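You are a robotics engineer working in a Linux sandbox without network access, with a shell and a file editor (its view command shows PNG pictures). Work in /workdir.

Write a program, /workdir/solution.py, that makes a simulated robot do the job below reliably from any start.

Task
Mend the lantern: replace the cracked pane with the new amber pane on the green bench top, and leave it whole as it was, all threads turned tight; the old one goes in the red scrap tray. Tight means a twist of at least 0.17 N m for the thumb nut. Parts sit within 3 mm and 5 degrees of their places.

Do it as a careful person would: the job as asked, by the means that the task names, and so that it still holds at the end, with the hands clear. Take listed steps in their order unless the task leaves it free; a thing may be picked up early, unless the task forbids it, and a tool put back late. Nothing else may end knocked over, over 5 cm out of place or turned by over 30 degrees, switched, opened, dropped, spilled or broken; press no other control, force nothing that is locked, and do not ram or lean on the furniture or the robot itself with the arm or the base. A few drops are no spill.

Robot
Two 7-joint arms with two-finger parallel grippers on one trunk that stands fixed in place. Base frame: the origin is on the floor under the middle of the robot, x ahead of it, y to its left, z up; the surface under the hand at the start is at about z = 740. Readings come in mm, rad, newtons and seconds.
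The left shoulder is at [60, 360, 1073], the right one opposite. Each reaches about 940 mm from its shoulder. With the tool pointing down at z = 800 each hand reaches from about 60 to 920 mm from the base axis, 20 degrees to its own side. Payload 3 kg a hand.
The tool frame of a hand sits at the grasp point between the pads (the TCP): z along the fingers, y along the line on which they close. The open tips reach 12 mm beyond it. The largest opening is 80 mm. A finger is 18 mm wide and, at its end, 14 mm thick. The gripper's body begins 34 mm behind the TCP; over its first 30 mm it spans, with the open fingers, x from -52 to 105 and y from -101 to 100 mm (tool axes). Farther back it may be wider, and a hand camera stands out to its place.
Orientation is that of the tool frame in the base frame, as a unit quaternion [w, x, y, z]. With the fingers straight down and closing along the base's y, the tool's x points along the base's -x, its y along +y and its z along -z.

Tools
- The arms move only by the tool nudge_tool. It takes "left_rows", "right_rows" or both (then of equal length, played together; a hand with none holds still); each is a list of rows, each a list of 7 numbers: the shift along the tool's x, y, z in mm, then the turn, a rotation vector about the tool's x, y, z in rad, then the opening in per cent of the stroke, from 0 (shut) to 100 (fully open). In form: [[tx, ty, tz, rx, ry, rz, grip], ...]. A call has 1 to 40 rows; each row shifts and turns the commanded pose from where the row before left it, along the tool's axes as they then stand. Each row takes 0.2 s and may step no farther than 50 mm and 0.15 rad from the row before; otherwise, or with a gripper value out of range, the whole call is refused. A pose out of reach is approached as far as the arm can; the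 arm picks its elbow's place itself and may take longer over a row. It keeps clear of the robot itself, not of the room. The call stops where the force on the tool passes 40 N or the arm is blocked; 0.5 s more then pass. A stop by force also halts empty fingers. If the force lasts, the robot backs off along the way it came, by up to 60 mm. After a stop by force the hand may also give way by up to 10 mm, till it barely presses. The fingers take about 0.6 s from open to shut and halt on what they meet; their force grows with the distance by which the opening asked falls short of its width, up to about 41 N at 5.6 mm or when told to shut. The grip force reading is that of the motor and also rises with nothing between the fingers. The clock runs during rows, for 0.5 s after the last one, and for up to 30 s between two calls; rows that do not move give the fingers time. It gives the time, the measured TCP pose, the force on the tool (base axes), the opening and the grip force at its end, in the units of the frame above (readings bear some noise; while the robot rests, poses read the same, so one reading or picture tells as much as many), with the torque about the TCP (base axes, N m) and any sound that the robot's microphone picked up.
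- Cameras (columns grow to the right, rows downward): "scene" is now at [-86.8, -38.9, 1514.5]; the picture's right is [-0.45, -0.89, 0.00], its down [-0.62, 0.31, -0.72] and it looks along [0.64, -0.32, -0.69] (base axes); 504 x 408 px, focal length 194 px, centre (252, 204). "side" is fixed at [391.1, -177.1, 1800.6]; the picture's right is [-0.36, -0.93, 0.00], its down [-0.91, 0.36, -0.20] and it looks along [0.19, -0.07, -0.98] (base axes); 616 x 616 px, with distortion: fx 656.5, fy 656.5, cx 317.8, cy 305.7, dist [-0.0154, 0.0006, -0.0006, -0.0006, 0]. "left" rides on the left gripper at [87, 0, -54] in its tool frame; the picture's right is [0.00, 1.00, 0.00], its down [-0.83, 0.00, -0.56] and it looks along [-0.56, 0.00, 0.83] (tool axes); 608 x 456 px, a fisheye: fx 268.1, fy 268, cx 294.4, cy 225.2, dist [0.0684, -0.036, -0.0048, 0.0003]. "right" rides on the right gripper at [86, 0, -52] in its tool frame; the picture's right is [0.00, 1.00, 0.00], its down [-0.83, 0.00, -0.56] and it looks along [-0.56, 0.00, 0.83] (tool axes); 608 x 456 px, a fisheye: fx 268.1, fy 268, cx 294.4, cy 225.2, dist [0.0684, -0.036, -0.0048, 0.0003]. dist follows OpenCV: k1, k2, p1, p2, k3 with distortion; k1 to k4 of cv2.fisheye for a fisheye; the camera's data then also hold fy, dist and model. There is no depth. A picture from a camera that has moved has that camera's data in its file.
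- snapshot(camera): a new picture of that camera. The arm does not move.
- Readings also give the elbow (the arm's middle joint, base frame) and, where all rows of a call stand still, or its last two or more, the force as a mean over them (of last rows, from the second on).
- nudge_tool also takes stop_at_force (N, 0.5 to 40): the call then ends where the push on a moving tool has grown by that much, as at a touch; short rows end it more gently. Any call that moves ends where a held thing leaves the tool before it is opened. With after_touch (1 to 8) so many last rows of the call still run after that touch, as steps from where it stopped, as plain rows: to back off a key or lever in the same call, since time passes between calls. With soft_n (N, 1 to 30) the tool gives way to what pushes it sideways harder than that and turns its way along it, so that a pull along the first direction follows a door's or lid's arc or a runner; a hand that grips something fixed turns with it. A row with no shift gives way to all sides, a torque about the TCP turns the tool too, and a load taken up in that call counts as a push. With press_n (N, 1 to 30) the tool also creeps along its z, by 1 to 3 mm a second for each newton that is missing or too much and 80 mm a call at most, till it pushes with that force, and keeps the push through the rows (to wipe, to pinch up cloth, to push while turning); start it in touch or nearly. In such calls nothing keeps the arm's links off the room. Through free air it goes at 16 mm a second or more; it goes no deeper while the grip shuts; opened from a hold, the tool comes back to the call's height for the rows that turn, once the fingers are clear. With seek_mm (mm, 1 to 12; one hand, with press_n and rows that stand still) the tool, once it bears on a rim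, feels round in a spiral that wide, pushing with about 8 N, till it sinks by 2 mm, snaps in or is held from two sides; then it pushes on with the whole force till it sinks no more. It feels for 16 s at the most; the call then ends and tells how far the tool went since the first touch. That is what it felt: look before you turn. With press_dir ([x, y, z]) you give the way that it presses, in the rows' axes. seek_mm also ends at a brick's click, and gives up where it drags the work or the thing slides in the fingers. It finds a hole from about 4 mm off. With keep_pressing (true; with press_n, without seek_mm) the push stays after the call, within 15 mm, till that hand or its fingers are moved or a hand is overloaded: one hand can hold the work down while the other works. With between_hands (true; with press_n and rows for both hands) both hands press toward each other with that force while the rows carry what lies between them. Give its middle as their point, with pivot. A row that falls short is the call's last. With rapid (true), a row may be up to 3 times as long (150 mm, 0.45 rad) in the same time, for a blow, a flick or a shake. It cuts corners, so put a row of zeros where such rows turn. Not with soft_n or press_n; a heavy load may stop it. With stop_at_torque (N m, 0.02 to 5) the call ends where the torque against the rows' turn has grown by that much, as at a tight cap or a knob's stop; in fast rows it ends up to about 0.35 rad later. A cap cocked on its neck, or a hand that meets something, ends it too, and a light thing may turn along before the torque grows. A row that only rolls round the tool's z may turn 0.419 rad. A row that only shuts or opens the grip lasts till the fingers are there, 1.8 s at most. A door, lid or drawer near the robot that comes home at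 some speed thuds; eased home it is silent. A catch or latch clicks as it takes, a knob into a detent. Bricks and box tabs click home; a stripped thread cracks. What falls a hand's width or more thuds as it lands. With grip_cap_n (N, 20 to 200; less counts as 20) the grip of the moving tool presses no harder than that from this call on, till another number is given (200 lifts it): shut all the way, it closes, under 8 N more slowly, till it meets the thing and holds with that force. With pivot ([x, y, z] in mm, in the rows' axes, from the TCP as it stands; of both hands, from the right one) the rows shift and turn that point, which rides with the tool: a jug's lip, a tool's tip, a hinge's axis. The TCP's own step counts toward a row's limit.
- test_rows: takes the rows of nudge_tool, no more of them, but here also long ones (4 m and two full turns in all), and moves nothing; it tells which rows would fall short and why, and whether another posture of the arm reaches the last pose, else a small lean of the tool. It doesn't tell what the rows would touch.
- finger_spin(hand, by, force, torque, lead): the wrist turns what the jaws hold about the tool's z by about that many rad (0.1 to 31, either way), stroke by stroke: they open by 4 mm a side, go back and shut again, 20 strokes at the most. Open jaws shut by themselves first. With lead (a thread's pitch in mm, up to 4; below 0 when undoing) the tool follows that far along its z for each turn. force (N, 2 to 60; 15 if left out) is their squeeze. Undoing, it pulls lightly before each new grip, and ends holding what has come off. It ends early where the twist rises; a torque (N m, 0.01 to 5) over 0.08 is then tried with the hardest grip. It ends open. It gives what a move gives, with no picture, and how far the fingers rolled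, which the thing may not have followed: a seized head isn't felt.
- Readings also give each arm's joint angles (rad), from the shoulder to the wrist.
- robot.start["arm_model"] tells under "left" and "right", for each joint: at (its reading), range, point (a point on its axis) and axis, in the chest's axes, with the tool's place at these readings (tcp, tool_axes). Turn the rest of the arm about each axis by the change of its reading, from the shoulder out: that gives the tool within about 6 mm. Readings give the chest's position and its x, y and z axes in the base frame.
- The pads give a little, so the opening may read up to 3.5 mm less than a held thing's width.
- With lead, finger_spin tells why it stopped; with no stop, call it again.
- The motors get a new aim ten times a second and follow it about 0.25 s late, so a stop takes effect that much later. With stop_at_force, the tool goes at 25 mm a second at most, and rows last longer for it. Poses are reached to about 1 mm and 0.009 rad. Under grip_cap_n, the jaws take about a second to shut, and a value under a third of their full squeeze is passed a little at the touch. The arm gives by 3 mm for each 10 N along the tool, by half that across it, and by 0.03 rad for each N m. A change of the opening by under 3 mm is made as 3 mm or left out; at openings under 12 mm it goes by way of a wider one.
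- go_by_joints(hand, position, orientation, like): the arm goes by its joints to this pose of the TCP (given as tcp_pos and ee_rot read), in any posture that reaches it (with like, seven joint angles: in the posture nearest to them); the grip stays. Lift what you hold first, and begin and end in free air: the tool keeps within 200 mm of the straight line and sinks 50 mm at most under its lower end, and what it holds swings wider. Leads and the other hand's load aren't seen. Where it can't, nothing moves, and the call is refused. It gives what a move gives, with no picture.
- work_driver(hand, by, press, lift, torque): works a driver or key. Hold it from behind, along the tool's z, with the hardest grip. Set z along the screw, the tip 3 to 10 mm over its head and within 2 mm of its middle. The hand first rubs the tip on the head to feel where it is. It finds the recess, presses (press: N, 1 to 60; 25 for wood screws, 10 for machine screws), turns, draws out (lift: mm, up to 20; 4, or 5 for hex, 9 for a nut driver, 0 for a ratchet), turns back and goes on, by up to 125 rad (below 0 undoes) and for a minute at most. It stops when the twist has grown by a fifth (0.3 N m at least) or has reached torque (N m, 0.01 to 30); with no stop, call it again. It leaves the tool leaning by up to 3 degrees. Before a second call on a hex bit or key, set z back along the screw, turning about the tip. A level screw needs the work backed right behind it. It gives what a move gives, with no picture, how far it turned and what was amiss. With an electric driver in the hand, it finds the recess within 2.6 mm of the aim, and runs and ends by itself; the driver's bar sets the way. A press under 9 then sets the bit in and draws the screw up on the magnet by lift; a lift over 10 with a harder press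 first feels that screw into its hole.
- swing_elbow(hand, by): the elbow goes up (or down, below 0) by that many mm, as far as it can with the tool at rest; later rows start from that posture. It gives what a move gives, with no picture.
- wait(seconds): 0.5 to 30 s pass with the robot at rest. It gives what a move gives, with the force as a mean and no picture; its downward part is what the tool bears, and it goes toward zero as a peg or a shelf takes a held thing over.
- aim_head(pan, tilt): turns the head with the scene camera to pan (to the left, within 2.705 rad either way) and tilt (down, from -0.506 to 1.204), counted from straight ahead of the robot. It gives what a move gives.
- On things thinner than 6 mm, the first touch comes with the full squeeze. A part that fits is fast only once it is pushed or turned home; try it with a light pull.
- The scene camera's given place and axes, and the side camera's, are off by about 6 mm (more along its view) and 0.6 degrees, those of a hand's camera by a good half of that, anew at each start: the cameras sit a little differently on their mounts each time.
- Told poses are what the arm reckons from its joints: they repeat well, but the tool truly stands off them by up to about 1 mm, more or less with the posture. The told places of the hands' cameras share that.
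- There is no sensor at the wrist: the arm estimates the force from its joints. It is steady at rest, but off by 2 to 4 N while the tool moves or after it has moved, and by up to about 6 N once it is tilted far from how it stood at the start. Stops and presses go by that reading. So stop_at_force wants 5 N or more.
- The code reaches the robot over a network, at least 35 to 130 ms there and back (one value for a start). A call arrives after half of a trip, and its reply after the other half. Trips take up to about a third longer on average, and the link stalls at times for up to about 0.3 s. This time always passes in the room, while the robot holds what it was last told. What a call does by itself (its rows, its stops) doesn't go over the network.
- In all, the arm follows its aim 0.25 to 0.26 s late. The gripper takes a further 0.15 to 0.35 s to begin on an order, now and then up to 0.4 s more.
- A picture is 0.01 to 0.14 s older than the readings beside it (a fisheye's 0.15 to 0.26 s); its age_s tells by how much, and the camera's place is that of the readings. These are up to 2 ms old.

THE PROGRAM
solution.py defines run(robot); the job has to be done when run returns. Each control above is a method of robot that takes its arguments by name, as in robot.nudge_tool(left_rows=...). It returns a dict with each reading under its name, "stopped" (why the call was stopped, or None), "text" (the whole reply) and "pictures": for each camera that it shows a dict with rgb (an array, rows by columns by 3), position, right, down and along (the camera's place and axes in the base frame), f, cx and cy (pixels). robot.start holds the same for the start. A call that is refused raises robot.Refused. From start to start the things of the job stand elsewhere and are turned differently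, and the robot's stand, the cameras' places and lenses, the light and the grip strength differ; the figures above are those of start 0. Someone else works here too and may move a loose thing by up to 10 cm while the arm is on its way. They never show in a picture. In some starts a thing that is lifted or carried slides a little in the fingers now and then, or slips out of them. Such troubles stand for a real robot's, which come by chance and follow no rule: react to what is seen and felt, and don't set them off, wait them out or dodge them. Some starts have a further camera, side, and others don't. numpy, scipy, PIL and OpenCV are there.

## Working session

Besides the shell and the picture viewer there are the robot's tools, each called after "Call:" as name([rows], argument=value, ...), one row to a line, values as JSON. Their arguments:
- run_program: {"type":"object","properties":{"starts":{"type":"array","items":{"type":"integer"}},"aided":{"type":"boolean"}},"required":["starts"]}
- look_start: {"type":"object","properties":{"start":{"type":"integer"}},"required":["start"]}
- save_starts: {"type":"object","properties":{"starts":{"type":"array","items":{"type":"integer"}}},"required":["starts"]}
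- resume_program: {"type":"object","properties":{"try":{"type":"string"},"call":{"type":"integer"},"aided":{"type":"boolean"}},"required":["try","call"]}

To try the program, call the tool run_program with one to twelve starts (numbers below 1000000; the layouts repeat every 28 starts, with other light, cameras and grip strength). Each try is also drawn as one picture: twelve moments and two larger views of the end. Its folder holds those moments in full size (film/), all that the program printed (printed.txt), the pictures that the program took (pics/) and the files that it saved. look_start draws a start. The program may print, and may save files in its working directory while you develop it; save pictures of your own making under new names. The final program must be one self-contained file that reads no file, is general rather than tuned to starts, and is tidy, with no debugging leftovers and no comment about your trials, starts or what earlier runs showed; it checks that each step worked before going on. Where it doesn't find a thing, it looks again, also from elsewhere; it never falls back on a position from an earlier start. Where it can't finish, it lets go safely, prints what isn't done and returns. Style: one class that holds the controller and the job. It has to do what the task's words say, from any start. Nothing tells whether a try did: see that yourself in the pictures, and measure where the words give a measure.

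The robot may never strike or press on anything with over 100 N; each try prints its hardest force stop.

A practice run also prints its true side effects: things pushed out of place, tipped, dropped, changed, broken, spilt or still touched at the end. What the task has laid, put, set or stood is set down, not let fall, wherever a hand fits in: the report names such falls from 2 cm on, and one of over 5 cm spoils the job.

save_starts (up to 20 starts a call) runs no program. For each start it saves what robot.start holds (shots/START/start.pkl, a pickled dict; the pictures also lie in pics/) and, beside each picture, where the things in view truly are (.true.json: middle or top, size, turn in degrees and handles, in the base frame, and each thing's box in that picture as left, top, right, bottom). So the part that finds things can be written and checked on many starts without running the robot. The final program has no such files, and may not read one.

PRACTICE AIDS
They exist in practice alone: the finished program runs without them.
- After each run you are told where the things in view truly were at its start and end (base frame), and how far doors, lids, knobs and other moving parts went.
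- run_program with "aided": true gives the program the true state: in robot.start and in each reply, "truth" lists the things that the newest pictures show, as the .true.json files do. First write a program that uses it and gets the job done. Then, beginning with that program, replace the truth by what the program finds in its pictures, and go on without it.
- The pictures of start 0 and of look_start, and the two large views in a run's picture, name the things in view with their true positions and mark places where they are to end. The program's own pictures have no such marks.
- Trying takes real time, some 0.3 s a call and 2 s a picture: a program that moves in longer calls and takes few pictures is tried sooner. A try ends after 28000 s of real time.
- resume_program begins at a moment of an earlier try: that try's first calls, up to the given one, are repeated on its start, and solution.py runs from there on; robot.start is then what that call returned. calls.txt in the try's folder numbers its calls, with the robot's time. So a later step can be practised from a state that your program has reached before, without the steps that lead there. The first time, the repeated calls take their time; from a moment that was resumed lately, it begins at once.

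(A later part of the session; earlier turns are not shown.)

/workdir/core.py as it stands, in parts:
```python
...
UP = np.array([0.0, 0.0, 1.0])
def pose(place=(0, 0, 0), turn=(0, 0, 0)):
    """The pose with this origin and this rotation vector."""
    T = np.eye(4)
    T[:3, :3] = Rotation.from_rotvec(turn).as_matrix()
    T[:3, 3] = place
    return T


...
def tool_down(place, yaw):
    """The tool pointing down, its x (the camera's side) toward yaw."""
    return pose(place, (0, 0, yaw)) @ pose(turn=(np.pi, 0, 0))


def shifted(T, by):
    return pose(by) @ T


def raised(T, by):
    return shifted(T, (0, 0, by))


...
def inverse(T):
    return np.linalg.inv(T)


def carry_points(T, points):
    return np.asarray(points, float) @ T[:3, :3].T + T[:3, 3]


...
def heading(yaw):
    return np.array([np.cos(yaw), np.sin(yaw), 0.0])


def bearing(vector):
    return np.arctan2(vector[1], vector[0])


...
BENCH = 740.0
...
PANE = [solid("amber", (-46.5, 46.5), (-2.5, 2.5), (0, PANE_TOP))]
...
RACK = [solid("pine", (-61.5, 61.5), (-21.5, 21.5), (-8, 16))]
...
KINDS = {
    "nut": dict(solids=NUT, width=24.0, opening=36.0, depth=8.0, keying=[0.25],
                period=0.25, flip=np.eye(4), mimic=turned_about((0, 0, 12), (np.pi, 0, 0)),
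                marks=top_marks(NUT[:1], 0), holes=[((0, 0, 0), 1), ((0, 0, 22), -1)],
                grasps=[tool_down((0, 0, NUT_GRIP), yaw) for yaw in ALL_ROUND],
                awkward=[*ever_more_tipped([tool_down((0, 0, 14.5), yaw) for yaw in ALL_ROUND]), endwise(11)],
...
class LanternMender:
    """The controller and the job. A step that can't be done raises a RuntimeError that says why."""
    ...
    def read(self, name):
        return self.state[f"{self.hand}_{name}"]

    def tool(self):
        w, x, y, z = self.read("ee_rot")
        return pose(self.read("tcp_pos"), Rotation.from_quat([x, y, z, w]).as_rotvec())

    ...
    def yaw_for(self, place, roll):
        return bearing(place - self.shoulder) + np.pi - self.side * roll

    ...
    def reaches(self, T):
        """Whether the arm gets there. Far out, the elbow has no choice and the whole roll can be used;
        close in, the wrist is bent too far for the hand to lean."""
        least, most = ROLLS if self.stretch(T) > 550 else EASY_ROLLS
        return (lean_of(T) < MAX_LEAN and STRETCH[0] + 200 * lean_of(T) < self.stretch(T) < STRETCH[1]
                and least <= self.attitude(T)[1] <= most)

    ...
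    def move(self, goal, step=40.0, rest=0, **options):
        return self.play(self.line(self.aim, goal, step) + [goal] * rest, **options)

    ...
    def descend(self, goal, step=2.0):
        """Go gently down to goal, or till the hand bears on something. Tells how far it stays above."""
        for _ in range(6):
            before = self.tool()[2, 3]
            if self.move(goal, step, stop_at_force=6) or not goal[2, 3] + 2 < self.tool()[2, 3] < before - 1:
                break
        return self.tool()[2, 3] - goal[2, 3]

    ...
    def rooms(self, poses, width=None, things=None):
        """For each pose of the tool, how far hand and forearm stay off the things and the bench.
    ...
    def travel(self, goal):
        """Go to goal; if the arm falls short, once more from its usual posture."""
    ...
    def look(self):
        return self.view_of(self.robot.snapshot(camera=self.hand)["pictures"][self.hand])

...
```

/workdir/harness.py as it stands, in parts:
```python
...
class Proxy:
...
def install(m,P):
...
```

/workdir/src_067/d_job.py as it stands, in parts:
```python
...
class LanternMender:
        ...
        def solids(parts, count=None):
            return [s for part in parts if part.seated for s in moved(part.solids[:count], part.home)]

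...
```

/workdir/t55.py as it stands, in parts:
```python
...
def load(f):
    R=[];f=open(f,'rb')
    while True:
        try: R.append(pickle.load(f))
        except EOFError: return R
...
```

```bash
cd /workdir && cat src/e_job.py
```

```text
    def best_of(self, options, margin=2.5):
        """The key of the option whose tool poses are all in reach, with most room and least strain."""
        options = [(key, poses) for key, poses in options if all(map(self.reaches, poses))]
        rooms = self.rooms([T for _, poses in options for T in poses])
        ranked = []
        for key, poses in options:
            room = min([next(rooms) for _ in poses])
            strain = max(3 * abs(self.attitude(T)[1]) + 40 * lean_of(T) + 0.5 * max(0, self.stretch(T) - 690)
                         for T in poses)
            if room > margin:
                ranked.append((strain - min(room, 20) + 0.01 * len(ranked), key, poses))
        ranked.sort(key=lambda entry: entry[0])
        return next((key for _, key, poses in ranked[:12] if all(map(self.can_follow, poses))), None)

    def carry_pose(self, T, period, margin=2.5, lie=np.eye(4)):
        """The tool's pose that has the held part at T, or turned from there by some periods."""
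        poses = [turned @ lie @ inverse(self.hold) for turned in turned_by(T, period)]
        return self.best_of([(tool, [tool, raised(tool, 60)]) for tool in poses], margin)

    # ------------------------------------------------------------------------------ looking

    def view_of(self, picture):
        hidden_by = [thing(PALM + fingers(self.read("gripper_width")), self.tool())]
        if self.held:
            hidden_by.append(thing(self.held.solids, self.tool() @ self.hold))
        return make_view(picture, self.mount, hidden_by)

    def look(self):
        return self.view_of(self.robot.snapshot(camera=self.hand)["pictures"][self.hand])

    def tour(self, places):
        """The views from those of the places to which there is a way, one by one."""
        for route in filter(None, map(self.route, places)):
            self.follow(route)
            yield self.look()

    def guesses(self, item, views, around, radius):
        """Where these views may show the item upright, around a point at the height of its foot."""
        yaws = (0 if item.T is None else yaw_of(item.T)) + np.arange(-item.period / 2, item.period / 2, 0.1)
        places = search(views, item.marks, around, radius, yaws, self.things(but=item))
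        return [T for score, T in places if score > 0.6 * places[0][0] > 0.12]

    def is_twin(self, item, T):
        """Whether what looks like the item at T is the other nut."""
        return any(gap(T, self.where(nut)) < 15 for nut in self.nuts if nut is not item and item.solids is NUT)

    def best_fit(self, item, views, guesses):
        """The best of the fits that begin at these poses, leaving out those onto a twin of the item."""
        fits = [fit(thing(item.solids, T), views, self.things(but=item)) for T in guesses]
        return max((found for found in fits if found.count > 15 and not self.is_twin(item, found.T)),
                   key=lambda found: found.share * found.count, default=Record(share=0.0, count=0))

    def pick_out(self, item, views, around, radius):
        """Give the item the pose in which these views show it. False if they don't."""
        found = self.best_fit(item, views, self.guesses(item, views, around, radius))
        if found.share > 0.35:
            item.T = found.T
        return found.share > 0.35

    def lookouts(self, place, height):
        """Poses at this height, or higher if need be, from which the camera sees a place from each side."""
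        aside = (170, -170) if self.held and self.held.kind in BROAD else (0, 100, -100)
        for roll in (0, 1.4, -1.5, -2.9):
            above = tool_down((*place[:2], BENCH + height), self.yaw_for(place, roll))
            poses = [above @ pose((back, across, -up)) for up in (0, 60, 120) for back in (30, 120) for across in aside]
            yield from self.usable(poses, width=self.opening)[:1]

    def find(self, item, last):
        """Look for a thing that is no longer at the pose last: all round there, and then farther off.
        Half a turn doesn't show, so it is taken to have turned the shorter way."""
        for offset in (0, *(250 * heading(yaw) for yaw in QUARTERS)):
            around = at_height(last, BENCH)[:3, 3] + offset
            views = list(self.tour(self.lookouts(around, 300)))
            if views and (self.track_down(item, views, around) if item.kind in KINDS
                          else self.pick_out(item, views, around, 330)):
                if item.T is not None:
                    item.T = min(turned_by(item.T, np.pi), key=lambda T: np.linalg.norm(turn_between(T, last)))
                return
        raise RuntimeError(f"{item.name} can't be found")

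    def track_down(self, part, views, around):
        """Have a close look at what may be a stray part in these views. True once its pose is known."""
        part.solids, part.T, part.fallen = KINDS[part.kind]["solids"], None, False
        found = fit(self.lantern, views, self.things(but=self.lantern), reaches=(12, 8, 5, 3, 2, 2))
        if found.share > 0.4:  # the part may have knocked it aside
            self.lantern.T = found.T
        for place in sightings(views, part.solids, [self.bench, *self.things()], around):
            close = list(self.tour(self.lookouts(place, place[2] - BENCH + 80 + size_of(part.solids) / 2)))
            if len(close) > 1 and self.make_out(part, close, place):
                return True
        return False

    def sits_in_place(self, part, views, least=0.0):
        """Whether these views show the lantern's body where it is due, and the part in its place on it.
        Of a broad part, half of the edges have to agree, and the share least of them."""
        seated, body = thing(part.solids, self.lantern.T @ part.home), thing(BODY, self.lantern.T)
        rest = thing(BODY + seated_solids(other for other in self.parts if other is not part), self.lantern.T)
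        others = [rest, *self.things(but=self.lantern)]
        if fit(body, views, [seated, *others], SNUG, (3, 2, 2)).share < 0.35:
            return False
        if part.kind in BROAD:
            return fit(seated, views, others, SNUG, (3, 2, 2)).share > max(0.5, least)
        return pane_shows(views, seated.T, [self.bench, *others])

    def make_out(self, part, views, place):
        """Give a part that may have come to rest in any way the pose in which these views show it."""
        others, (points, weights) = self.things(), probes(part.solids)
        guesses = tumbled_poses(views, part.solids, [self.bench, *others], place)
        starts = [T for guess in guesses for T in (guess, guess @ part.mimic)]
        fits = [fit(thing(part.solids, T), views, others, LOOSE) for T in starts]
        probed = np.array([carry_points(found.T, points) for found in fits])
        votes = tally(views, part.solids, [self.bench, *others], probed)
        likely = [(vote + found.share + hole_evidence(views, thing(part.solids, found.T), part.holes, others), found)
                  for vote, found in zip(votes @ weights, fits)
                  if vote > 0.3 and found.share > max(0.25, 1.2 - vote) and not self.is_twin(part, found.T)]
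        best = max(likely, key=lambda entry: entry[0], default=(0, None))[1]
        part.seated = part.kind != "nut" and self.sits_in_place(part, views, 0.8 * best.share if best else 0)
        if best and not part.seated:
            part.T = max(best.T, best.T @ part.flip, key=lambda T: T[2, 2])
            part.fallen = part.kind == "pane" or not self.parked(part)
            if self.parked(part):
                part.T = at_height(levelled(part.T), BENCH)
        self.assemble()
        return part.seated or part.T is not None

    def locate(self, item, view=None):
        """Fix a thing's pose from where the hand is. True if it was still about where it had been."""
        last, views = item.T, [view or self.look()]
        found = fit(item, views, self.things(but=item))
        if found.share < 0.55:
            elsewhere = self.best_fit(item, views, self.guesses(item, views, last[:3, 3], 120))
            found = max(found, elsewhere, key=lambda other: other.share)
        if found.share < 0.4 or found.count < 25:
            self.find(item, last)
            return False
        item.T = found.T
        return gap(item.T, last) < 6 and abs(turn_between(item.T, last)[2]) < 0.1

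    def fit_held(self, view, T, play, reaches):
        """Fit the held part, beginning at T; play is along and about the tool's axes."""
        bare = Record(**{**vars(view), "hidden_by": view.hidden_by[:1]})
        play = np.multiply(play, (1, 1, 1, *[self.held.kind in BROAD] * 3))
        return fit(thing(self.held.solids, T), [bare], self.things(), play, reaches, self.tool())

    def check_hold(self, view):
        """See how the part sits in the fingers: as it was grasped, unless it has clearly slid or turned."""
        if self.held.kind == "pane":  # it is seen edge-on, which tells too little
            return
        found = self.fit_held(view, self.tool() @ self.hold, (1.5, 0.3, 0.5, 0.008, 0.01, 0.02), (5, 3, 2, 2))
        if found.share < 0.7:
            turns = [(0, 0, 0)]
            if self.held.kind in BROAD:
                turns += [(0, 0, 0.1), (0, 0, -0.1), (0, 0.15, 0), (0, -0.15, 0)]
            starts = [raised(self.tool() @ pose(turn=turn) @ self.hold, -by) for turn in turns for by in (0, 4, 8, 12)]
            slid = max((self.fit_held(view, T, (2, 0.3, 2, 0.03, 0.05, 0.02), (8, 5, 3, 2, 2)) for T in starts),
                       key=lambda other: other.share)
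            found = slid if slid.share > found.share + 0.15 else found
        if found.share > 0.35:
            view.hidden_by[1].T, self.hold = found.T, inverse(self.tool()) @ found.T

    def has_tipped(self):
        """Whether the held part has turned in the fingers since it was last seen there."""
        found = self.fit_held(self.look(), self.tool() @ self.hold, (0.5, 0.3, 0.5, 0.02, 0.02, 0.01), (5, 3, 2, 2))
        return found.share < 0.35 or abs(tilt_of(found.T) - tilt_of(self.tool() @ self.hold)) > 0.04

    def tray_holds_pane(self):
        """Whether a good part of a pane shows on the floor of the tray."""
        floor = carry_points(self.tray.T, level_grid(9 * UP, 18, CELL))
        if any((plan_view(view, "amber", floor, [self.tray]) > 0).sum() * CELL ** 2 > 0.4 * 93 * PANE_TOP
               for view in self.tour(self.lookouts(self.tray.T[:3, 3], 200))):
            self.fixtures.append(thing(SCRAP, self.tray.T))
            return True
        return False

    # ------------------------------------------------------------------------- taking stock

    def spot_lantern(self, lookout):
        """Seek the lantern with both hands' cameras, and take the nearer arm for the job.
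        lookout is where the hands go for it, as (x, y to their own side, roll), if anywhere."""
        seen, self.mount = [], np.eye(4)
        for hand in ("left", "right"):
            self.use(hand)
            if lookout:
                place = np.array([lookout[0], -self.side * lookout[1], BENCH + 410])
                self.move(at_height(self.aim, place[2]))
                self.move(tool_down(place, self.yaw_for(place, lookout[2])), rest=4)
            around = np.array([self.aim[0, 3] + 100, self.aim[1, 3], BENCH])
            seen += search([self.look()], self.lantern.marks, around, 400, HALF_ROUND, step=4, count=1)
        score, T = max(seen, key=lambda entry: entry[0])
        if score < 0.4:
            return False
        self.lantern.T = T
        idle, busy = ("right", "left") if T[1, 3] > 0 else ("left", "right")
        for hand in (idle, busy):
            self.use(hand)
            self.opening = 80.0
            self.move(at_height(self.aim, BENCH + 400))
            if hand == idle:
                self.move(tool_down((300, -430 * self.side, BENCH + 410), np.pi))
        return True

    def survey_bench(self):
        """Look over the bench from high up and fix the lantern roughly. Gives the views, if that works."""
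        middle, views = self.lantern.T[:3, 3], []
        for roll, shift in ((0, (90, -200)), (0, (90, 200)), (0, (30, 0)), (-2.9, (0, 0))):
            self.move(tool_down(middle + 370 * UP, self.yaw_for(middle, roll)) @ pose((*shift, 0)), rest=4)
            views.append(self.look())
        # The last two views are from opposite sides, so a camera that sits askew errs in opposite ways.
        A, B = (search([view], self.lantern.marks, middle, 150, HALF_ROUND, count=1)[0][1] for view in views[2:])
        between = upright(*(A[:3, 3] + B[:3, 3]) / 2, yaw_of(A))
        found = fit(thing(self.lantern.solids, between), views[2:], reaches=(8, 5, 3, 3), mount_play=MOUNT_PLAY)
        if found.share < 0.5:
            return None
        self.lantern.T, self.mount = found.T, found.mount
        self.map_bench(remounted(views, self.mount))
        return views

    def map_bench(self, views):
        """Note where the views show bare bench, the wall that rises from its back edge, and the leaflet."""
        self.cells = level_grid(self.lantern.T[:3, 3], 150, CELL)
        seen = np.max([plan_view(view, "bench", self.cells) for view in views], 0) > 0.5
        self.bare = cv2.morphologyEx(seen.astype(np.uint8), cv2.MORPH_CLOSE, np.ones((3, 3)))
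        inner = self.cells[cv2.erode(self.bare, np.ones((7, 7))) > 0]
        middle, sides, angle = cv2.minAreaRect(inner[:, :2].astype(np.float32))
        back = heading(np.radians(angle) + np.pi / 2 * (sides[0] > sides[1]))
        back *= np.sign(back[:2] @ middle)
        depth, length = np.sort(sides) / 2 + 3 * CELL
        self.bench = thing([solid("bench", (-length, length), (-depth, depth), (-30, 0))],
                           upright(*middle, BENCH, bearing(back) - np.pi / 2))
        self.fixtures = [thing(ROOM_WALL, self.bench.T @ pose((0, depth, 0)))]
        around, facing = self.lantern.T[:3, 3], yaw_of(self.bench.T)
        for radius, play, step in ((400, 1.0, 4), (20, 0.08, 2)):
            yaws = facing + play * np.linspace(-1, 1, 11 + int(30 * play))
            (score, T), = search(views[:4], leaflet_marks(), around, radius, yaws, [self.lantern], step, 1)
            around, facing = T[:3, 3], yaw_of(T)
        if score > 0.4:
            self.fixtures += [thing(BOARD, T @ board) for board in BOARDS]

    def side_lookouts(self):
        """For each pane a pose, if there is one, from which the camera sees it from outside."""
        middle, places = self.lantern.T[:3, 3], []
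        for pane in self.panes:
            outward = bearing(self.where(pane)[:3, 3] - middle)
            poses = [tool_down(middle + 170 * UP + far * heading(outward + aside), outward + turn) @ pose((-87, 0, 0))
                     for far in (217, 185, 155) for aside in (0, 0.4, -0.4) for turn in (0, 0.45, -0.45, 0.9, -0.9)]
            places += self.usable(poses, width=self.opening)[:1]
        return places

    def calibrate(self):
        """Look at the lantern from all round, which also tells how the camera sits on the hand.
        Gives the views, if they all agree."""
        middle = self.lantern.T[:3, 3]
        above = [tool_down(middle + height * UP, self.yaw_for(middle, roll))
                 for height, roll in ((280, -3.0), (200, -2.9), (200, -1.5), (200, 1.3))]
        places = self.usable(above, width=self.opening) + self.side_lookouts()
        views = list(self.tour(sorted(places, key=lambda T: self.attitude(T)[1])))
        if len(views) < 4:
            return None
        found = fit(self.lantern, views, reaches=(12, 8, 8, 5, 3, 2, 2), mount_play=MOUNT_PLAY)
        self.lantern.T, self.mount = found.T, found.mount
        views = remounted(views, self.mount)
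        shares = [fit(self.lantern, [view], play=(0.1, 0.1, 0, 0, 0, 0), reaches=(2,)).share for view in views]
        return views if min(shares) > 0.35 else None

    def spot_crack(self, views):
        """Take as the old pane the one that shows pale lines, or else the only one that can't be seen."""
        shares = np.array([max(crack_share(view, self.where(pane), [self.lantern]) for view in views)
                           for pane in self.panes])
        second, most = np.sort(shares)[-2:]
        if most > 0.08 and most > 2 * second:
            self.old_pane = self.panes[shares.argmax()]
        elif most < 0.06 and (shares < 0).sum() == 1:
            self.old_pane = self.panes[shares.argmin()]
        else:
            return False
        self.old_pane.name, self.new_pane.home = "the cracked pane", self.old_pane.home
        return True

    def pick_out_around(self, item, views, height):
        """Find a thing on the bench near the lantern; if these views don't show it, in new ones."""
        around = self.lantern.T[:3, 3] + height * UP
        if self.pick_out(item, views, around, 450):
            return
        for yaw in np.arange(0, 2 * np.pi, np.pi / 3):
            views = list(self.tour(self.lookouts(around + 200 * heading(yaw), 360)))
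            if views and self.pick_out(item, views, around + 200 * heading(yaw), 300):
                return
        raise RuntimeError(f"{item.name} can't be found")

    def take_stock(self):
        for lookout in (None, (450, 150, 0), (550, 350, 0), (450, 150, -2.9)):
            high = self.spot_lantern(lookout) and self.survey_bench()
            close = high and self.calibrate()
            if close and self.spot_crack(close):
                break
        else:
            raise RuntimeError("the lantern and its cracked pane can't be made out")
        high = remounted(high, self.mount)
        self.map_bench(high + close)
        self.pick_out_around(self.tray, high, 0)
        self.pick_out_around(self.new_pane, high, 8)
        self.rack.T, self.lantern.period = self.new_pane.T, np.pi / 2  # no thing is ever turned round far
        self.plan_parking()
```

```bash
cd /workdir && cat src/a_geometry.py src/b_models.py; grep -n "^def \|^[A-Z_]* =" src/c_vision.py
```

```text
"""Mend the lantern: take it apart, swap the cracked pane and put it together again.

One arm does the work and looks with its own camera. Parts are found by their colours and then
placed exactly by fitting the edges of a small solid model to the pictures. Lengths are in mm,
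angles in rad, and a pose is a 4 x 4 matrix in the base frame.
"""
from contextlib import suppress
from types import SimpleNamespace as Record

import cv2
import numpy as np
from scipy.ndimage import gaussian_filter
from scipy.optimize import differential_evolution
from scipy.spatial.transform import Rotation

# ---------------------------------------------------------------------------------- poses

UP = np.array([0.0, 0.0, 1.0])


def pose(place=(0, 0, 0), turn=(0, 0, 0)):
    """The pose with this origin and this rotation vector."""
    T = np.eye(4)
    T[:3, :3] = Rotation.from_rotvec(turn).as_matrix()
    T[:3, 3] = place
    return T


def upright(x, y, z, yaw):
    return pose((x, y, z), (0, 0, yaw))


def tool_down(place, yaw):
    """The tool pointing down, its x (the camera's side) toward yaw."""
    return pose(place, (0, 0, yaw)) @ pose(turn=(np.pi, 0, 0))


def shifted(T, by):
    return pose(by) @ T


def raised(T, by):
    return shifted(T, (0, 0, by))


def backed(tool, by):
    return tool @ pose((0, 0, -by))


def at_height(T, z):
    return raised(T, z - T[2, 3])


def inverse(T):
    return np.linalg.inv(T)


def carry_points(T, points):
    return np.asarray(points, float) @ T[:3, :3].T + T[:3, 3]


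def yaw_of(T):
    return np.arctan2(T[1, 0], T[0, 0])


def heading(yaw):
    return np.array([np.cos(yaw), np.sin(yaw), 0.0])


def bearing(vector):
    return np.arctan2(vector[1], vector[0])


def wrapped(angle, period=2 * np.pi):
    return (angle + period / 2) % period - period / 2


def turn_between(A, B):
    """The rotation vector from A to B, in A's axes."""
    return Rotation.from_matrix(A[:3, :3].T @ B[:3, :3]).as_rotvec()


def levelled(T):
    return upright(*T[:3, 3], yaw_of(T))


def tilt_of(T):
    return np.arccos(np.clip(T[2, 2], -1, 1))


def lean_of(tool):
    return np.pi - tilt_of(tool)


def gap(A, B):
    """The level distance between two poses."""
    return np.linalg.norm(A[:2, 3] - B[:2, 3])


def unit(vectors):
    return vectors / (np.linalg.norm(vectors, axis=-1, keepdims=True) + 1e-9)


def turned_by(T, period):
    """The pose turned about its own z by each multiple of period."""
    return [T @ upright(0, 0, 0, yaw) for yaw in np.arange(0, 6.28, period)]


def first_of(choices):
    return next((choice for choice in choices if choice is not None), None)


# --------------------------------------------------------------------------------- models

# How the sides and the top of each material look, once the bench top is scaled to its colour here.
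COLOURS = {"bench": ((92, 120, 105), (92, 120, 105)), "black": ((20, 20, 20), (38, 40, 40)),
           "wood": ((42, 33, 23), (88, 67, 56)), "white": ((125, 128, 127), (125, 128, 127)),
           "amber": ((100, 70, 28), (150, 95, 28)), "brass": ((45, 42, 12), (120, 100, 45)),
           "red": ((108, 21, 20), (130, 30, 30)), "pine": ((85, 80, 55), (185, 170, 125)),
           "motley": ((125, 128, 127), (125, 128, 127)), "hand": ((0, 0, 0), (0, 0, 0))}
MATERIALS = list(COLOURS)
PALETTE = np.array(list(COLOURS.values()), float)
# The range of log(red / green), log(blue / green) and brightness in which each is recognised.
TINTS = {"bench": ((-0.5, -0.13), (-0.32, -0.03), (22, 175)), "black": ((-0.11, 0.09), (-0.13, 0.13), (0, 95)),
         "wood": ((0.09, 0.45), (-0.42, 0.0), (12, 120)), "white": ((-0.14, 0.14), (-0.17, 0.12), (50, 400)),
         "amber": ((0.2, 0.9), (-2.5, -0.36), (22, 220)), "brass": ((-0.3, 0.4), (-2.5, -0.42), (12, 400)),
         "red": ((0.5, 3.0), (-0.3, 0.3), (20, 200)), "pine": ((0.02, 0.25), (-0.45, -0.16), (105, 400)),
         "paper": ((-0.12, 0.14), (-0.14, 0.12), (80, 400))}


def solid(material, x, y, z, round_=False, sharp=True):
    """A box or an upright cylinder between these bounds; sharp if its edges can be trusted."""
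    low, high = np.sort(np.array([x, y, z], float)).T
    return Record(material=MATERIALS.index(material), middle=(low + high) / 2,
                  half=(high - low) / 2, round=round_, sharp=sharp)


def rod(material, radius, z, x=0.0, y=0.0, sharp=True):
    return solid(material, (x - radius, x + radius), (y - radius, y + radius), z, True, sharp)


def moved(solids, T):
    """The solids in a pose that turns them by right angles only."""
    return [Record(**{**vars(s), "middle": carry_points(T, s.middle), "half": np.abs(T[:3, :3]) @ s.half})
            for s in solids]


def thing(solids, T, **more):
    return Record(solids=solids, T=T, **more)


def ring(material, outer, inner, z):
    """Four bars around an opening; outer and inner are the half sizes in x and y."""
    return ([solid(material, (-outer[0], outer[0]), (s * inner[1], s * outer[1]), z) for s in (-1, 1)]
            + [solid(material, (s * inner[0], s * outer[0]), (-inner[1], inner[1]), z) for s in (-1, 1)])


def fingers(width):
    """The fingers at this opening, in the tool frame."""
    return ([solid("hand", (-10, 10), (s * width / 2, s * (width / 2 + 14)), (-10, 11)) for s in (-1, 1)]
            + [solid("hand", (-11, 11), (s * (width / 2 + 4), s * (width / 2 + 28)), (-36, -8)) for s in (-1, 1)])


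PALM = [solid("hand", (-52, 27), (-101, 101), (-50, -36))]  # what hides things from the hand's camera
HAND = [solid("hand", (-25, 25), (-101, 101), (-100, -34)), solid("hand", (-52, 0), (-22, 22), (-100, -47)),
        solid("hand", (0, 72), (-22, 22), (-110, -68)), solid("hand", (70, 105), (-22, 22), (-100, -47)),
        rod("hand", 50, (-270, -100))]

BENCH = 740.0
# Every part has its origin in the middle of its underside.
WALL = 52.0  # from the lantern's axis to its panes, and to its studs in x and y
PANE_TOP, POST_TOP, STUD_TOP = 87.0, 100.0, 134.0
SEAT = {"pane": 12.0, "frame": 100.0, "roof": 114.0, "nut": 120.0}  # heights in the lantern
STUDS = [(-WALL, -WALL), (WALL, WALL)]
POSTS = [solid("white", (a * 42, a * 62), (b * 42, b * 62), (12, POST_TOP)) for a in (-1, 1) for b in (-1, 1)]
BODY = [solid("white", (-68, 68), (-68, 68), (0, 12)), rod("white", 20, (12, 62), sharp=False), *POSTS,
        *[rod("brass", 3, (POST_TOP, STUD_TOP - 2), x, y) for x, y in STUDS]]
PANE = [solid("amber", (-46.5, 46.5), (-2.5, 2.5), (0, PANE_TOP))]
FRAME = ring("wood", (64, 64), (40, 40), (0, 14))
ROOF = [solid("black", (-64, 64), (-64, 64), (0, 6)), rod("black", 34, (6, 16), sharp=False),
        rod("black", 22, (16, 26), sharp=False), rod("black", 13.5, (26, 48), sharp=False)]
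NUT = [rod("brass", 12.2, (8, 19)), rod("brass", 8, (0, 8)), rod("brass", 9, (21.9, 22))]
RACK = [solid("pine", (-61.5, 61.5), (-21.5, 21.5), (-8, 16))]
TRAY = ring("red", (85, 75), (81, 71), (0, 25)) + [solid("red", (-81, 81), (-71, 71), (0, 4), sharp=False)]
SCRAP = [solid("amber", (-81, 81), (-71, 71), (4, 9))]  # where the old pane may lie in the tray

ROOM_WALL = [solid("motley", (-600, 600), (0, 10), (0, 500))]
BOARD = [solid("motley", (-210, 210), (-1.5, 1.5), (0, 300))]  # the leaflet is a tent of two of these
BOARDS = [pose((0, -66.5, 0), (-0.262, 0, 0)), pose((0, 89, 0), (0.262, 0, 0))]
4:FLAT = (20, 20, 0, 0, 0, 0.3)  # the play of a thing that stands on the bench
5:LOOSE = (10, 10, 8, 0.15, 0.15, 0.3)  # and of one that has fallen
6:SNUG = (0.5, 0.5, 0.5, 0.005, 0.005, 0.01)  # and of one that sits in its place
7:CELL = 4.0  # the grid of the map of the bench
8:INSET = 1.5  # how far inside a part's edges its colour is looked for
11:def make_view(picture, mount=np.eye(4), hidden_by=()):
29:def remounted(views, mount):
34:def lens(view, angle):
41:def project(view, points, T=None):
49:def rays_through(view, pixels):
56:def in_picture(view, pixels, margin=3):
64:def sample(image, pixels):
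69:def cast(origin, rays, things):
97:def edge_points(solids, eye=np.zeros(3)):
124:def find_edges(view, item, others, reach):
158:def fit(item, views, others=(), play=FLAT, reaches=(8, 5, 3, 2, 2), axes=None, mount_play=(0,) * 6):
195:def likeness(view, material):
203:def level_grid(middle, cells, step):
209:def visible(view, points, things=()):
217:def plan_view(view, material, grid, others=()):
222:def survey(views, material, grid, others):
228:def top_marks(solids, ground=None, rim=8.0):
249:def leaflet_marks():
260:def search(views, marks, around, radius, yaws, others=(), step=2.5, count=3):
283:def tally(views, solids, things, points):
299:def sightings(views, solids, things, around, step=7.0):
310:def tumbled_poses(views, solids, things, place):
335:def hole_evidence(views, item, holes, things):
348:def crack_share(view, T, things):
360:def pane_shows(views, T, things):
366:def pane_shift(view, T):
374:def distance_to(item, points):
386:def outline(things):
391:def probes(solids):
402:def size_of(solids):
407:def footprint(item, corner):
```

```bash
cd /workdir && cat > t57.py <<'E'
import sys,glob,pickle,numpy as np
sys.path.insert(0,'/workdir')
from core import *
np.set_printoptions(suppress=True,precision=0,linewidth=200)
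seen=set()
for d in sorted(glob.glob('runs/07[0-2]_start*')):
    s=int(d.split('start')[1])%28
    if s in seen: continue
    seen.add(s)
    v=pickle.load(open(d+'/ck6.pkl','rb'))['vars']
    B=v['bench'];I=inverse(B.T);L=lambda T:carry_points(I,T[:3,3])[:2]
    print(s,v['hand'][0],'half',B.solids[0].half[:2],'sh',carry_points(I,v['shoulder'])[:2],'lan',L(v['lantern'].T),'tray',L(v['tray'].T),'rack',L(v['rack'].T),'roof',L(v['roof'].T),'frame',L(v['frame'].T),'nuts',*[L(n.T) for n in v['nuts']])
E
python t57.py; sed -n '/^def tally/,/^def hole_ev/p;/^def distance_to/,$p' src/c_vision.py
```

```text
0 r half [468. 270.] sh [  88. -564.] lan [33. -1.] tray [ 249. -143.] rack [234.  -3.] roof [-104. -122.] frame [-232.   -9.] nuts [ 104. -122.] [  40. -171.]
1 r half [468. 268.] sh [  40. -566.] lan [-88. -63.] tray [ 250. -144.] rack [234.  -4.] roof [-273. -120.] frame [64. 40.] nuts [  -0. -168.] [-159. -199.]
2 r half [470. 270.] sh [  42. -566.] lan [-102. -114.] tray [ 122. -148.] rack [236.  -6.] roof [-285. -154.] frame [ 338. -138.] nuts [ 66. -26.] [ -14. -235.]
3 r half [450. 268.] sh [   9. -462.] lan [-163.  -82.] tray [100. -23.] rack [253.  -4.] roof [-346.  -57.] frame [ 294. -136.] nuts [-26. -88.] [-218. -217.]
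4 l half [470. 268.] sh [-537. -377.] lan [-103.  -31.] tray [ 165. -117.] rack [230.  -9.] roof [-304.  -20.] frame [-260. -178.] nuts [ -67. -168.] [   1. -146.]
5 l half [472. 268.] sh [-636. -280.] lan [-98. -40.] tray [ 138. -158.] rack [229. -10.] roof [-268.  -17.] frame [-346. -166.] nuts [-131. -177.] [-199. -154.]
6 r half [470. 268.] sh [  42. -563.] lan [-69.  13.] tray [ 172. -140.] rack [238.  -4.] roof [-141. -156.] frame [-287.  -44.] nuts [ 51. -60.] [  19. -123.]
7 r half [472. 270.] sh [  93. -464.] lan [-103. -103.] tray [ 129. -132.] rack [239.  -4.] roof [-288.  -30.] frame [97. 83.] nuts [-192. -206.] [-0.  1.]
8 l half [472. 271.] sh [-582. -328.] lan [-138.  -55.] tray [ 143. -150.] rack [234. -10.] roof [-273. -155.] frame [-375.   -7.] nuts [ -80. -187.] [ -23. -154.]
9 l half [475. 267.] sh [-629. -273.] lan [ 24. -66.] tray [ 253. -144.] rack [239.  -5.] roof [-146. -110.] frame [-313.   -8.] nuts [ -45. -213.] [-122.   25.]
10 l half [470. 274.] sh [-587. -328.] lan [-129.   -0.] tray [ 214. -122.] rack [230.  -6.] roof [-288. -101.] frame [ -17. -146.] nuts [-166. -152.] [-288.   58.]
11 l half [467. 267.] sh [-580. -328.] lan [ 39. -89.] tray [ 253. -143.] rack [235.  -5.] roof [-141. -144.] frame [-276.  -31.] nuts [ -40. -202.] [-84. -20.]
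12 l half [469. 268.] sh [-536. -377.] lan [-68. -90.] tray [ 175. -138.] rack [232.  -8.] roof [-250. -169.] frame [-339.   -9.] nuts [-124. -225.] [-204.  -33.]
13 l half [467. 265.] sh [-631. -277.] lan [-65. -30.] tray [ 250. -144.] rack [235.  -5.] roof [-258. -166.] frame [-245.    4.] nuts [ -75. -165.] [-144. -166.]
14 r half [470. 270.] sh [  42. -513.] lan [-107.  -34.] tray [ 179. -128.] rack [235.  -3.] roof [-290.  -74.] frame [126. 119.] nuts [ -82. -170.] [30. -9.]
15 r half [467. 272.] sh [ -10. -514.] lan [-147.   21.] tray [ 155. -151.] rack [238.  -6.] roof [ -93. -149.] frame [-300.  -67.] nuts [54. 24.] [-12. -53.]
16 r half [470. 270.] sh [  89. -567.] lan [ 47. -97.] tray [ 250. -145.] rack [235.  -6.] roof [-137.  -58.] frame [-314. -121.] nuts [ -41. -218.] [-106. -186.]
17 l half [470. 267.] sh [-529. -375.] lan [-17. -41.] tray [ 222. -124.] rack [237.  -3.] roof [-198. -167.] frame [-368.  -43.] nuts [ -51. -178.] [-165.  -43.]
18 l half [473. 275.] sh [-635. -328.] lan [-156.    6.] tray [  62. -104.] rack [232.  -4.] roof [-347.    6.] frame [-315. -164.] nuts [-121. -130.] [-189. -153.]
19 l half [472. 274.] sh [-537. -380.] lan [-199.  -71.] tray [  49. -120.] rack [226.  -8.] roof [-370.  -72.] frame [ 253. -174.] nuts [-211. -208.] [-52. -26.]
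20 r half [468. 268.] sh [  -8. -512.] lan [-111.  -92.] tray [ 251. -142.] rack [236.  -3.] roof [-312.  -68.] frame [ 72. -68.] nuts [-184. -212.] [   8. -164.]
21 r half [472. 268.] sh [  87. -560.] lan [-138.  -32.] tray [ 182. -129.] rack [231.  -1.] roof [-307. -136.] frame [75. 56.] nuts [ -20. -104.] [ 12. -40.]
22 r half [470. 268.] sh [  90. -511.] lan [ -77. -132.] tray [ 198. -125.] rack [235.  -3.] roof [-262. -140.] frame [122. 115.] nuts [  58. -139.] [ 57. -75.]
23 r half [468. 268.] sh [  39. -515.] lan [  21. -130.] tray [ 250. -144.] rack [235.  -6.] roof [-164.  -72.] frame [172. 120.] nuts [-116. -217.] [-179. -200.]
24 l half [469. 267.] sh [-628. -329.] lan [ 35. -76.] tray [ 253. -145.] rack [238.  -6.] roof [-157.  -76.] frame [-327.  -42.] nuts [ -44. -190.] [  13. -223.]
25 r half [469. 269.] sh [ -11. -463.] lan [-113.  -99.] tray [ 251. -145.] rack [236.  -5.] roof [24. 21.] frame [-298. -153.] nuts [  56. -108.] [-265.    7.]
26 l half [474. 269.] sh [-634. -276.] lan [-91. -71.] tray [ 162. -146.] rack [232.  -9.] roof [-307. -160.] frame [-316.   10.] nuts [-170. -185.] [-204.    8.]
27 r half [470. 270.] sh [  90. -564.] lan [-66. -39.] tray [ 145. -140.] rack [236.  -5.] roof [-234. -142.] frame [134. 130.] nuts [ -89. -175.] [ -26. -190.]
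def tally(views, solids, things, points):
    """For each point in space the mean vote of the views that see it: 1 if the solids' material shows
    there, -1 if what is known to lie behind it does, and 0 if it may be either or neither."""
    total = 0
    for view in views:
        eye, (rows, columns) = view.T[:3, 3], view.rgb.shape[:2]
        pixels = np.stack(np.meshgrid(np.arange(0, columns, 2), np.arange(0, rows, 2)), -1).reshape(-1, 2)
        depth, behind, _ = cast(eye, rays_through(view, pixels), [*things, *view.hidden_by])
        looks = [likeness(view, name)[::2, ::2].ravel() if name in TINTS else 1 for name in MATERIALS]
        backdrop = np.where(np.isfinite(depth), np.choose(behind, looks), 1)
        votes = (looks[solids[0].material] - backdrop) / 2 * in_picture(view, pixels)
        at = np.round(np.clip(project(view, points), 0, pixels[-1]) / 2).astype(int) @ (1, (columns + 1) // 2)
        total += votes[at] * (np.linalg.norm(points - eye, axis=-1) < depth[at])
    return total / len(views)


def sightings(views, solids, things, around, step=7.0):
    """The places over the bench where several views agree on a stray part like this, the likeliest first."""
    space = np.array([level_grid(np.array([*around[:2], z]), 60, step) for z in BENCH + np.arange(3, 170, step)])
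    agreed = np.maximum(tally(views, solids, things, space) - 1 / len(views), 0)
    mass, places = gaussian_filter(agreed, size_of(solids) / 4 / step, mode="constant"), []
    while len(places) < 3 and mass.max() > 0.002:
        places.append(space[np.unravel_index(mass.argmax(), mass.shape)])
        mass[np.linalg.norm(space - places[-1], axis=-1) < size_of(solids)] = 0
    return places


def tumbled_poses(views, solids, things, place):
    """For each range of tilt the pose near place, not sunk into the bench, that the views' votes favour."""
    size, (points, weights) = size_of(solids), probes(solids)
    step, corner, inner = size / 50, place - 0.8 * size, points[weights > 0]
    space = corner + step * np.moveaxis(np.indices((81,) * 3), 0, -1)
    votes = gaussian_filter(tally(views, solids, things, space), 0.8)

    def placed(states):
        turns = Rotation.from_euler("zyz", states[3:].T).as_matrix()
        origins = place + states[:3].T - turns @ inner.mean(0)
        origins[:, 2] = np.maximum(origins[:, 2], BENCH + INSET - (turns[:, 2] @ inner.T).min(1))
        return turns, origins

    def doubt(states):
        turns, origins = placed(states)
        cells = np.round(((turns @ points.T).T + (origins - corner).T) / step).astype(int).swapaxes(0, 1)
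        return -weights @ votes[tuple(np.clip(cells, 0, 80))]

    shifts, around = [(-8 - size / 4, 8 + size / 4)] * 3, (-np.pi, np.pi)
    best = [differential_evolution(doubt, [*shifts, around, (tilt - 0.2, tilt + 0.2), around], maxiter=50, popsize=25,
                                   tol=0, seed=0, polish=False, vectorized=True, updating="deferred").x
            for tilt in np.linspace(0, np.pi, 9)]
    return [pose(origin, Rotation.from_matrix(turn).as_rotvec()) for turn, origin in zip(*placed(np.transpose(best)))]


def hole_evidence(views, item, holes, things):
def distance_to(item, points):
    """For each point its distance from the item; below 0 inside it."""
    local = carry_points(inverse(item.T), points)
    least = np.full(len(local), np.inf)
    for s in item.solids:
        beyond = np.abs(local - s.middle) - s.half
        if s.round:
            beyond = np.stack([np.linalg.norm((local - s.middle)[:, :2], axis=1) - s.half[0], beyond[:, 2]], 1)
        least = np.minimum(least, np.linalg.norm(np.maximum(beyond, 0), axis=1) + np.minimum(beyond.max(1), 0))
    return least


def outline(things):
    """Points on the things' edges, about 9 mm apart."""
    return np.concatenate([carry_points(item.T, edge_points(item.solids)[0][::3]) for item in things])


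def probes(solids):
    """Points just inside the solids' edges, where their colour is due, and just outside, where it is not.
    Their weights add up to 1 and to -0.5."""
    item, groups = thing(solids, np.eye(4)), []
    for by in (-INSET, 2 + size_of(solids) / 40):
        points = outline([thing([Record(**{**vars(s), "half": s.half + by}) for s in solids], item.T)])
        groups.append(points[distance_to(item, points) / by > 0.9])
    inner, outer = groups
    return np.concatenate(groups), np.r_[np.full(len(inner), 1 / len(inner)), np.full(len(outer), -0.5 / len(outer))]


def size_of(solids):
    """The diagonal of the box round the solids."""
    return np.linalg.norm(np.ptp(outline([thing(solids, np.eye(4))]), axis=0))


def footprint(item, corner):
    """The polygon that the item covers on a map whose first cell lies at corner."""
    return cv2.convexHull(np.round((outline([item]) - corner)[:, :2] / CELL).astype(np.int32))
```

```bash
cd /workdir && cat > xp2.py <<'E'
import sys,pickle;sys.path.insert(0,'/workdir')
import harness,core
from harness import *
def setup(robot,ck,inst=False):
    ck=pickle.load(open('/workdir/runs/'+ck,'rb'));P=Proxy(robot,0);now=robot.start;P.start=ck['start']
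    m=LanternMender.__new__(LanternMender);m.__dict__.update(ck['vars']);m.robot=P;m.stray=None
    for p in m.parts:
        s=p.solids;vars(p).update(KINDS[p.kind]);vars(p).setdefault('misses',[]);p.solids=PANE+RACK if len(s)>len(p.solids) else p.solids
    P.m=m;m.state=P.wait(seconds=0.5);m.aim=m.tool();m.opening=min(80,m.read('gripper_width'))
    if inst: install(m,P)
    return m
def loose(m,kind='pane'):
    v=m.look()
    return [(t['centre'],t['yaw'],t['tilt'],t['size']) for t in m.robot.truth if kind in t['name'] and 'centre' in t and not (kind=='pane' and t['centre'][2]==795 and t['tilt']==0)]
E
cat > solution.py <<'E'
import sys;sys.path.insert(0,'/workdir')
from xp2 import *
def run(robot):
    m=setup(robot,'076_start1006/ck6.pkl')
    m.new_pane.T=None
    c=np.array([571,-42,BENCH]);yaw=m.yaw_for(c,0)
    m.opening=0
    m.travel(tool_down(c+60*UP,yaw));print(loose(m))
    def F(): 
        m.state=m.robot.wait(seconds=0.5);return np.array(m.read('contact_force'))
    f0=F();m.descend(tool_down(c+10*UP,yaw));print('touch',m.tool()[:3,3],F()-f0)
    m.move(raised(m.aim,-7),step=1);print('press',m.tool()[:3,3],F()-f0)
    for d in ((-1,0,0),(1,0,0),(0,1,0),(0,-1,0)):
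        m.move(shifted(m.aim,15*np.array(d)),step=2);print(d,m.tool()[:3,3],F()-f0,loose(m)[:1])
    m.move(raised(m.aim,40));c=np.array([500,30,BENCH]);m.move(tool_down(c+50*UP,yaw),rest=3)
    f0=F();m.descend(tool_down(c+5*UP,yaw));print('touch',m.tool()[:3,3],F()-f0)
    m.move(raised(m.aim,-5),step=1);print('press',m.tool()[:3,3],F()-f0)
    for d in ((-1,0,0),(1,0,0),(0,1,0),(0,-1,0)):
        m.move(shifted(m.aim,10*np.array(d)),step=2);print(d,m.tool()[:3,3],F()-f0)
    m.move(raised(m.aim,40))
E
```

```text
(no output)
```

Call:
resume_program(try="075_start1006", call=189, aided=true)

```text
start 1006: the program ran to its end; ended at 488 s after 38 calls; force stops 1, the hardest at 40 N; side effects: none; picture: runs/077_start1006/film.png
truly, at the start (base frame, mm): white lantern middle [591.0, 123.0, 807.0], turned -80.0 degrees; amber pane middle [582.0, 175.0, 795.0], turned 10.0 degrees; amber pane middle [599.0, 72.0, 795.0], turned 10.0 degrees; amber pane middle [866.0, -60.0, 791.0], turned -45.0 degrees; lantern frame middle [591.0, 123.0, 847.0], turned -80.0 degrees; lantern roof middle [591.0, 123.0, 878.0], turned -80.0 degrees; thumb nut middle [531.0, 166.0, 871.0], turned -80.0 degrees; thumb nut middle [650.0, 81.0, 871.0], turned -80.0 degrees; cracked pane middle [539.0, 115.0, 795.0], turned -80.0 degrees; red scrap tray top [718.0, -108.0, 744.0], turned 179.0 degrees; leaflet middle [667.0, 392.0, 885.0], turned -49.0 degrees; red scrap tray middle [718.0, -108.0, 752.0], turned 179.0 degrees; light switch rocker middle [520.0, 662.0, 1193.0], turned to 7.0 degrees (shut -7.0, open 7.0)
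truly, at the end (base frame, mm): white lantern middle [562.0, 179.0, 807.0], turned -99.0 degrees; amber pane middle [613.0, 170.0, 795.0], turned -99.0 degrees; amber pane middle [570.0, 231.0, 795.0], turned -9.0 degrees; amber pane middle [553.0, 129.0, 795.0], turned -9.0 degrees; amber pane middle [573.0, -42.0, 742.0], turned 44.0 degrees; lantern frame middle [486.0, 340.0, 747.0], turned -45.0 degrees; lantern roof middle [375.0, 212.0, 764.0], turned -135.0 degrees; thumb nut middle [566.0, 260.0, 751.0], turned -1.0 degrees; thumb nut middle [455.0, 115.0, 751.0], turned 104.0 degrees; cracked pane middle [720.0, -103.0, 746.0], turned -16.0 degrees; red scrap tray top [721.0, -104.0, 744.0], turned 179.0 degrees; red scrap tray middle [721.0, -104.0, 752.0], turned 179.0 degrees; leaflet middle [667.0, 392.0, 885.0], turned -49.0 degrees
truly, parts that move: light switch rocker turns from -7 (shut) to 7 (open) degrees: 7 at the start, 7 to 7 on the way, 7 at the end
[([571.0, -42.0, 742.0], 44.0, 90, [93.0, 5.0, 87.0]), ([719.0, -102.0, 746.0], -16.0, 90, [93.0, 5.0, 87.0])]
touch [570.8 -41.7 757. ] [ 0.  -1.1 -0.7]
press [570.6 -41.4 756.7] [ 0.7  2.8 12.8]
(-1, 0, 0) [559.1 -42.  757. ] [ 6.5 -1.  15.1] [([561.0, -43.0, 742.0], 44.0, 90, [93.0, 5.0, 87.0])]
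(1, 0, 0) [570.4 -42.8 756.8] [-2.5  0.  12.9] [([572.0, -44.0, 742.0], 44.0, 90, [93.0, 5.0, 87.0])]
(0, 1, 0) [571.9 -28.3 756.9] [ 0.  -3.  11.6] [([574.0, -29.0, 742.0], 44.0, 90, [93.0, 5.0, 87.0])]
(0, -1, 0) [572.3 -41.4 756.9] [ 1.   5.  15.3] [([574.0, -43.0, 742.0], 44.0, 90, [93.0, 5.0, 87.0])]
touch [499.8  30.6 752. ] [3.  1.7 0.5]
press [499.8  30.5 752. ] [-0.6  4.9 12.5]
(-1, 0, 0) [494.3  30.8 752.1] [10.   2.5  8.6]
(1, 0, 0) [496.4  30.5 755.2] [0.7 3.8 1.3]
(0, 1, 0) [495.8  39.1 752.1] [ 1.8 -1.1  0.2]
(0, -1, 0) [496.2  30.4 752.2] [2.1 2.6 1.6]
```

```bash
cd /workdir && cat > solution.py <<'E'
import sys;sys.path.insert(0,'/workdir')
from xp2 import *
def run(robot):
    m=setup(robot,'076_start1006/ck6.pkl')
    m.new_pane.T=None
    c=np.array([470,-10,BENCH]);yaw=m.yaw_for(c,0)
    m.opening=0
    m.travel(tool_down(c+60*UP,yaw))
    def F(): 
        m.state=m.robot.wait(seconds=0.5);return np.array(m.read('contact_force'))
    f0=F();m.descend(tool_down(c+5*UP,yaw));print('touch',m.tool()[:3,3],F()-f0)
    m.move(raised(m.aim,-7),step=1);print('press',m.tool()[:3,3],F()-f0)
    for d in ((1,0,0),(-1,0,0),(1,0,0),(-1,0,0)):
        m.move(shifted(m.aim,20*np.array(d)),step=2);print(d,m.tool()[:3,3],F()-f0)
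    m.move(raised(m.aim,40))
    # scoop without a blocker: pane yaw 44, x along 93
    c=np.array([571,-42,BENCH]);d=heading(np.radians(44-90))  # push direction
    for lean in (0.12,0.2):
        m.opening=60
        E=c-d*43.5
        best=None
        for s in (1,-1):
            R=tool_down((0,0,0),bearing(d)+s*np.pi/2);ax=np.cross(d,UP)
            R=pose(turn=ax*lean)@R
            sy=-np.sign(R[:3,1]@d)
            tip=lambda p:shifted(R,p-R[:3,:3]@np.array([0,sy*30,12]))
            T=tip(E-6*d+(14*np.sin(lean)+0.3)*UP)
            print(s,m.reaches(T),list(m.rooms([T])),T[:3,2])
            if m.reaches(T) and (best is None or next(m.rooms([T]))>best[0]): best=(next(m.rooms([T])),T)
        T=best[1]
        m.travel(raised(T,30));print('stay',m.descend(raised(T,-3)));T=raised(m.tool(),0.3);m.move(T,rest=2)
        m.move(shifted(T,8*d),step=2);print(loose(m)[:1])
        m.move(shifted(T,20*d+8*UP),step=6);l=loose(m);print(l[:1])
        m.move(raised(m.aim,40));c=np.array([*loose(m)[0][0][:2],BENCH])
E
```

```text
(no output)
```

Call:
resume_program(try="075_start1006", call=189, aided=true)

```text
start 1006: the program crashed; ended at 435 s after 2 calls; force stops 1, the hardest at 40 N; side effects: none; picture: runs/078_start1006/film.png
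truly, at the start (base frame, mm): white lantern middle [591.0, 123.0, 807.0], turned -80.0 degrees; amber pane middle [582.0, 175.0, 795.0], turned 10.0 degrees; amber pane middle [599.0, 72.0, 795.0], turned 10.0 degrees; amber pane middle [866.0, -60.0, 791.0], turned -45.0 degrees; lantern frame middle [591.0, 123.0, 847.0], turned -80.0 degrees; lantern roof middle [591.0, 123.0, 878.0], turned -80.0 degrees; thumb nut middle [531.0, 166.0, 871.0], turned -80.0 degrees; thumb nut middle [650.0, 81.0, 871.0], turned -80.0 degrees; cracked pane middle [539.0, 115.0, 795.0], turned -80.0 degrees; red scrap tray top [718.0, -108.0, 744.0], turned 179.0 degrees; leaflet middle [667.0, 392.0, 885.0], turned -49.0 degrees; red scrap tray middle [718.0, -108.0, 752.0], turned 179.0 degrees; light switch rocker middle [520.0, 662.0, 1193.0], turned to 7.0 degrees (shut -7.0, open 7.0)
truly, at the end (base frame, mm): white lantern middle [590.0, 123.0, 807.0], turned -80.0 degrees; amber pane middle [641.0, 132.0, 795.0], turned -80.0 degrees; amber pane middle [581.0, 175.0, 795.0], turned 10.0 degrees; amber pane middle [599.0, 72.0, 795.0], turned 10.0 degrees; amber pane middle [571.0, -42.0, 742.0], turned 44.0 degrees; lantern frame middle [486.0, 340.0, 747.0], turned -45.0 degrees; lantern roof middle [375.0, 212.0, 764.0], turned -135.0 degrees; thumb nut middle [566.0, 259.0, 751.0], turned -2.0 degrees; thumb nut middle [455.0, 115.0, 751.0], turned 104.0 degrees; cracked pane middle [719.0, -102.0, 746.0], turned -16.0 degrees; red scrap tray top [719.0, -103.0, 744.0], turned 179.0 degrees; red scrap tray middle [719.0, -103.0, 752.0], turned 179.0 degrees; leaflet middle [667.0, 392.0, 885.0], turned -49.0 degrees
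truly, parts that move: light switch rocker turns from -7 (shut) to 7 (open) degrees: 7 at the start, 7 to 7 on the way, 7 at the end
Traceback (most recent call last):
  File "solution.py", line 8, in run
    m.travel(tool_down(c+60*UP,yaw))
    ~~~~~~~~^^^^^^^^^^^^^^^^^^^^^^^^
  File "/workdir/core.py", line 913, in travel
    if route and self.follow(route):
                 ~~~~~~~~~~~^^^^^^^
  File "/workdir/core.py", line 887, in follow
    raise RuntimeError("the arm met something on its way")
RuntimeError: the arm met something on its way
```

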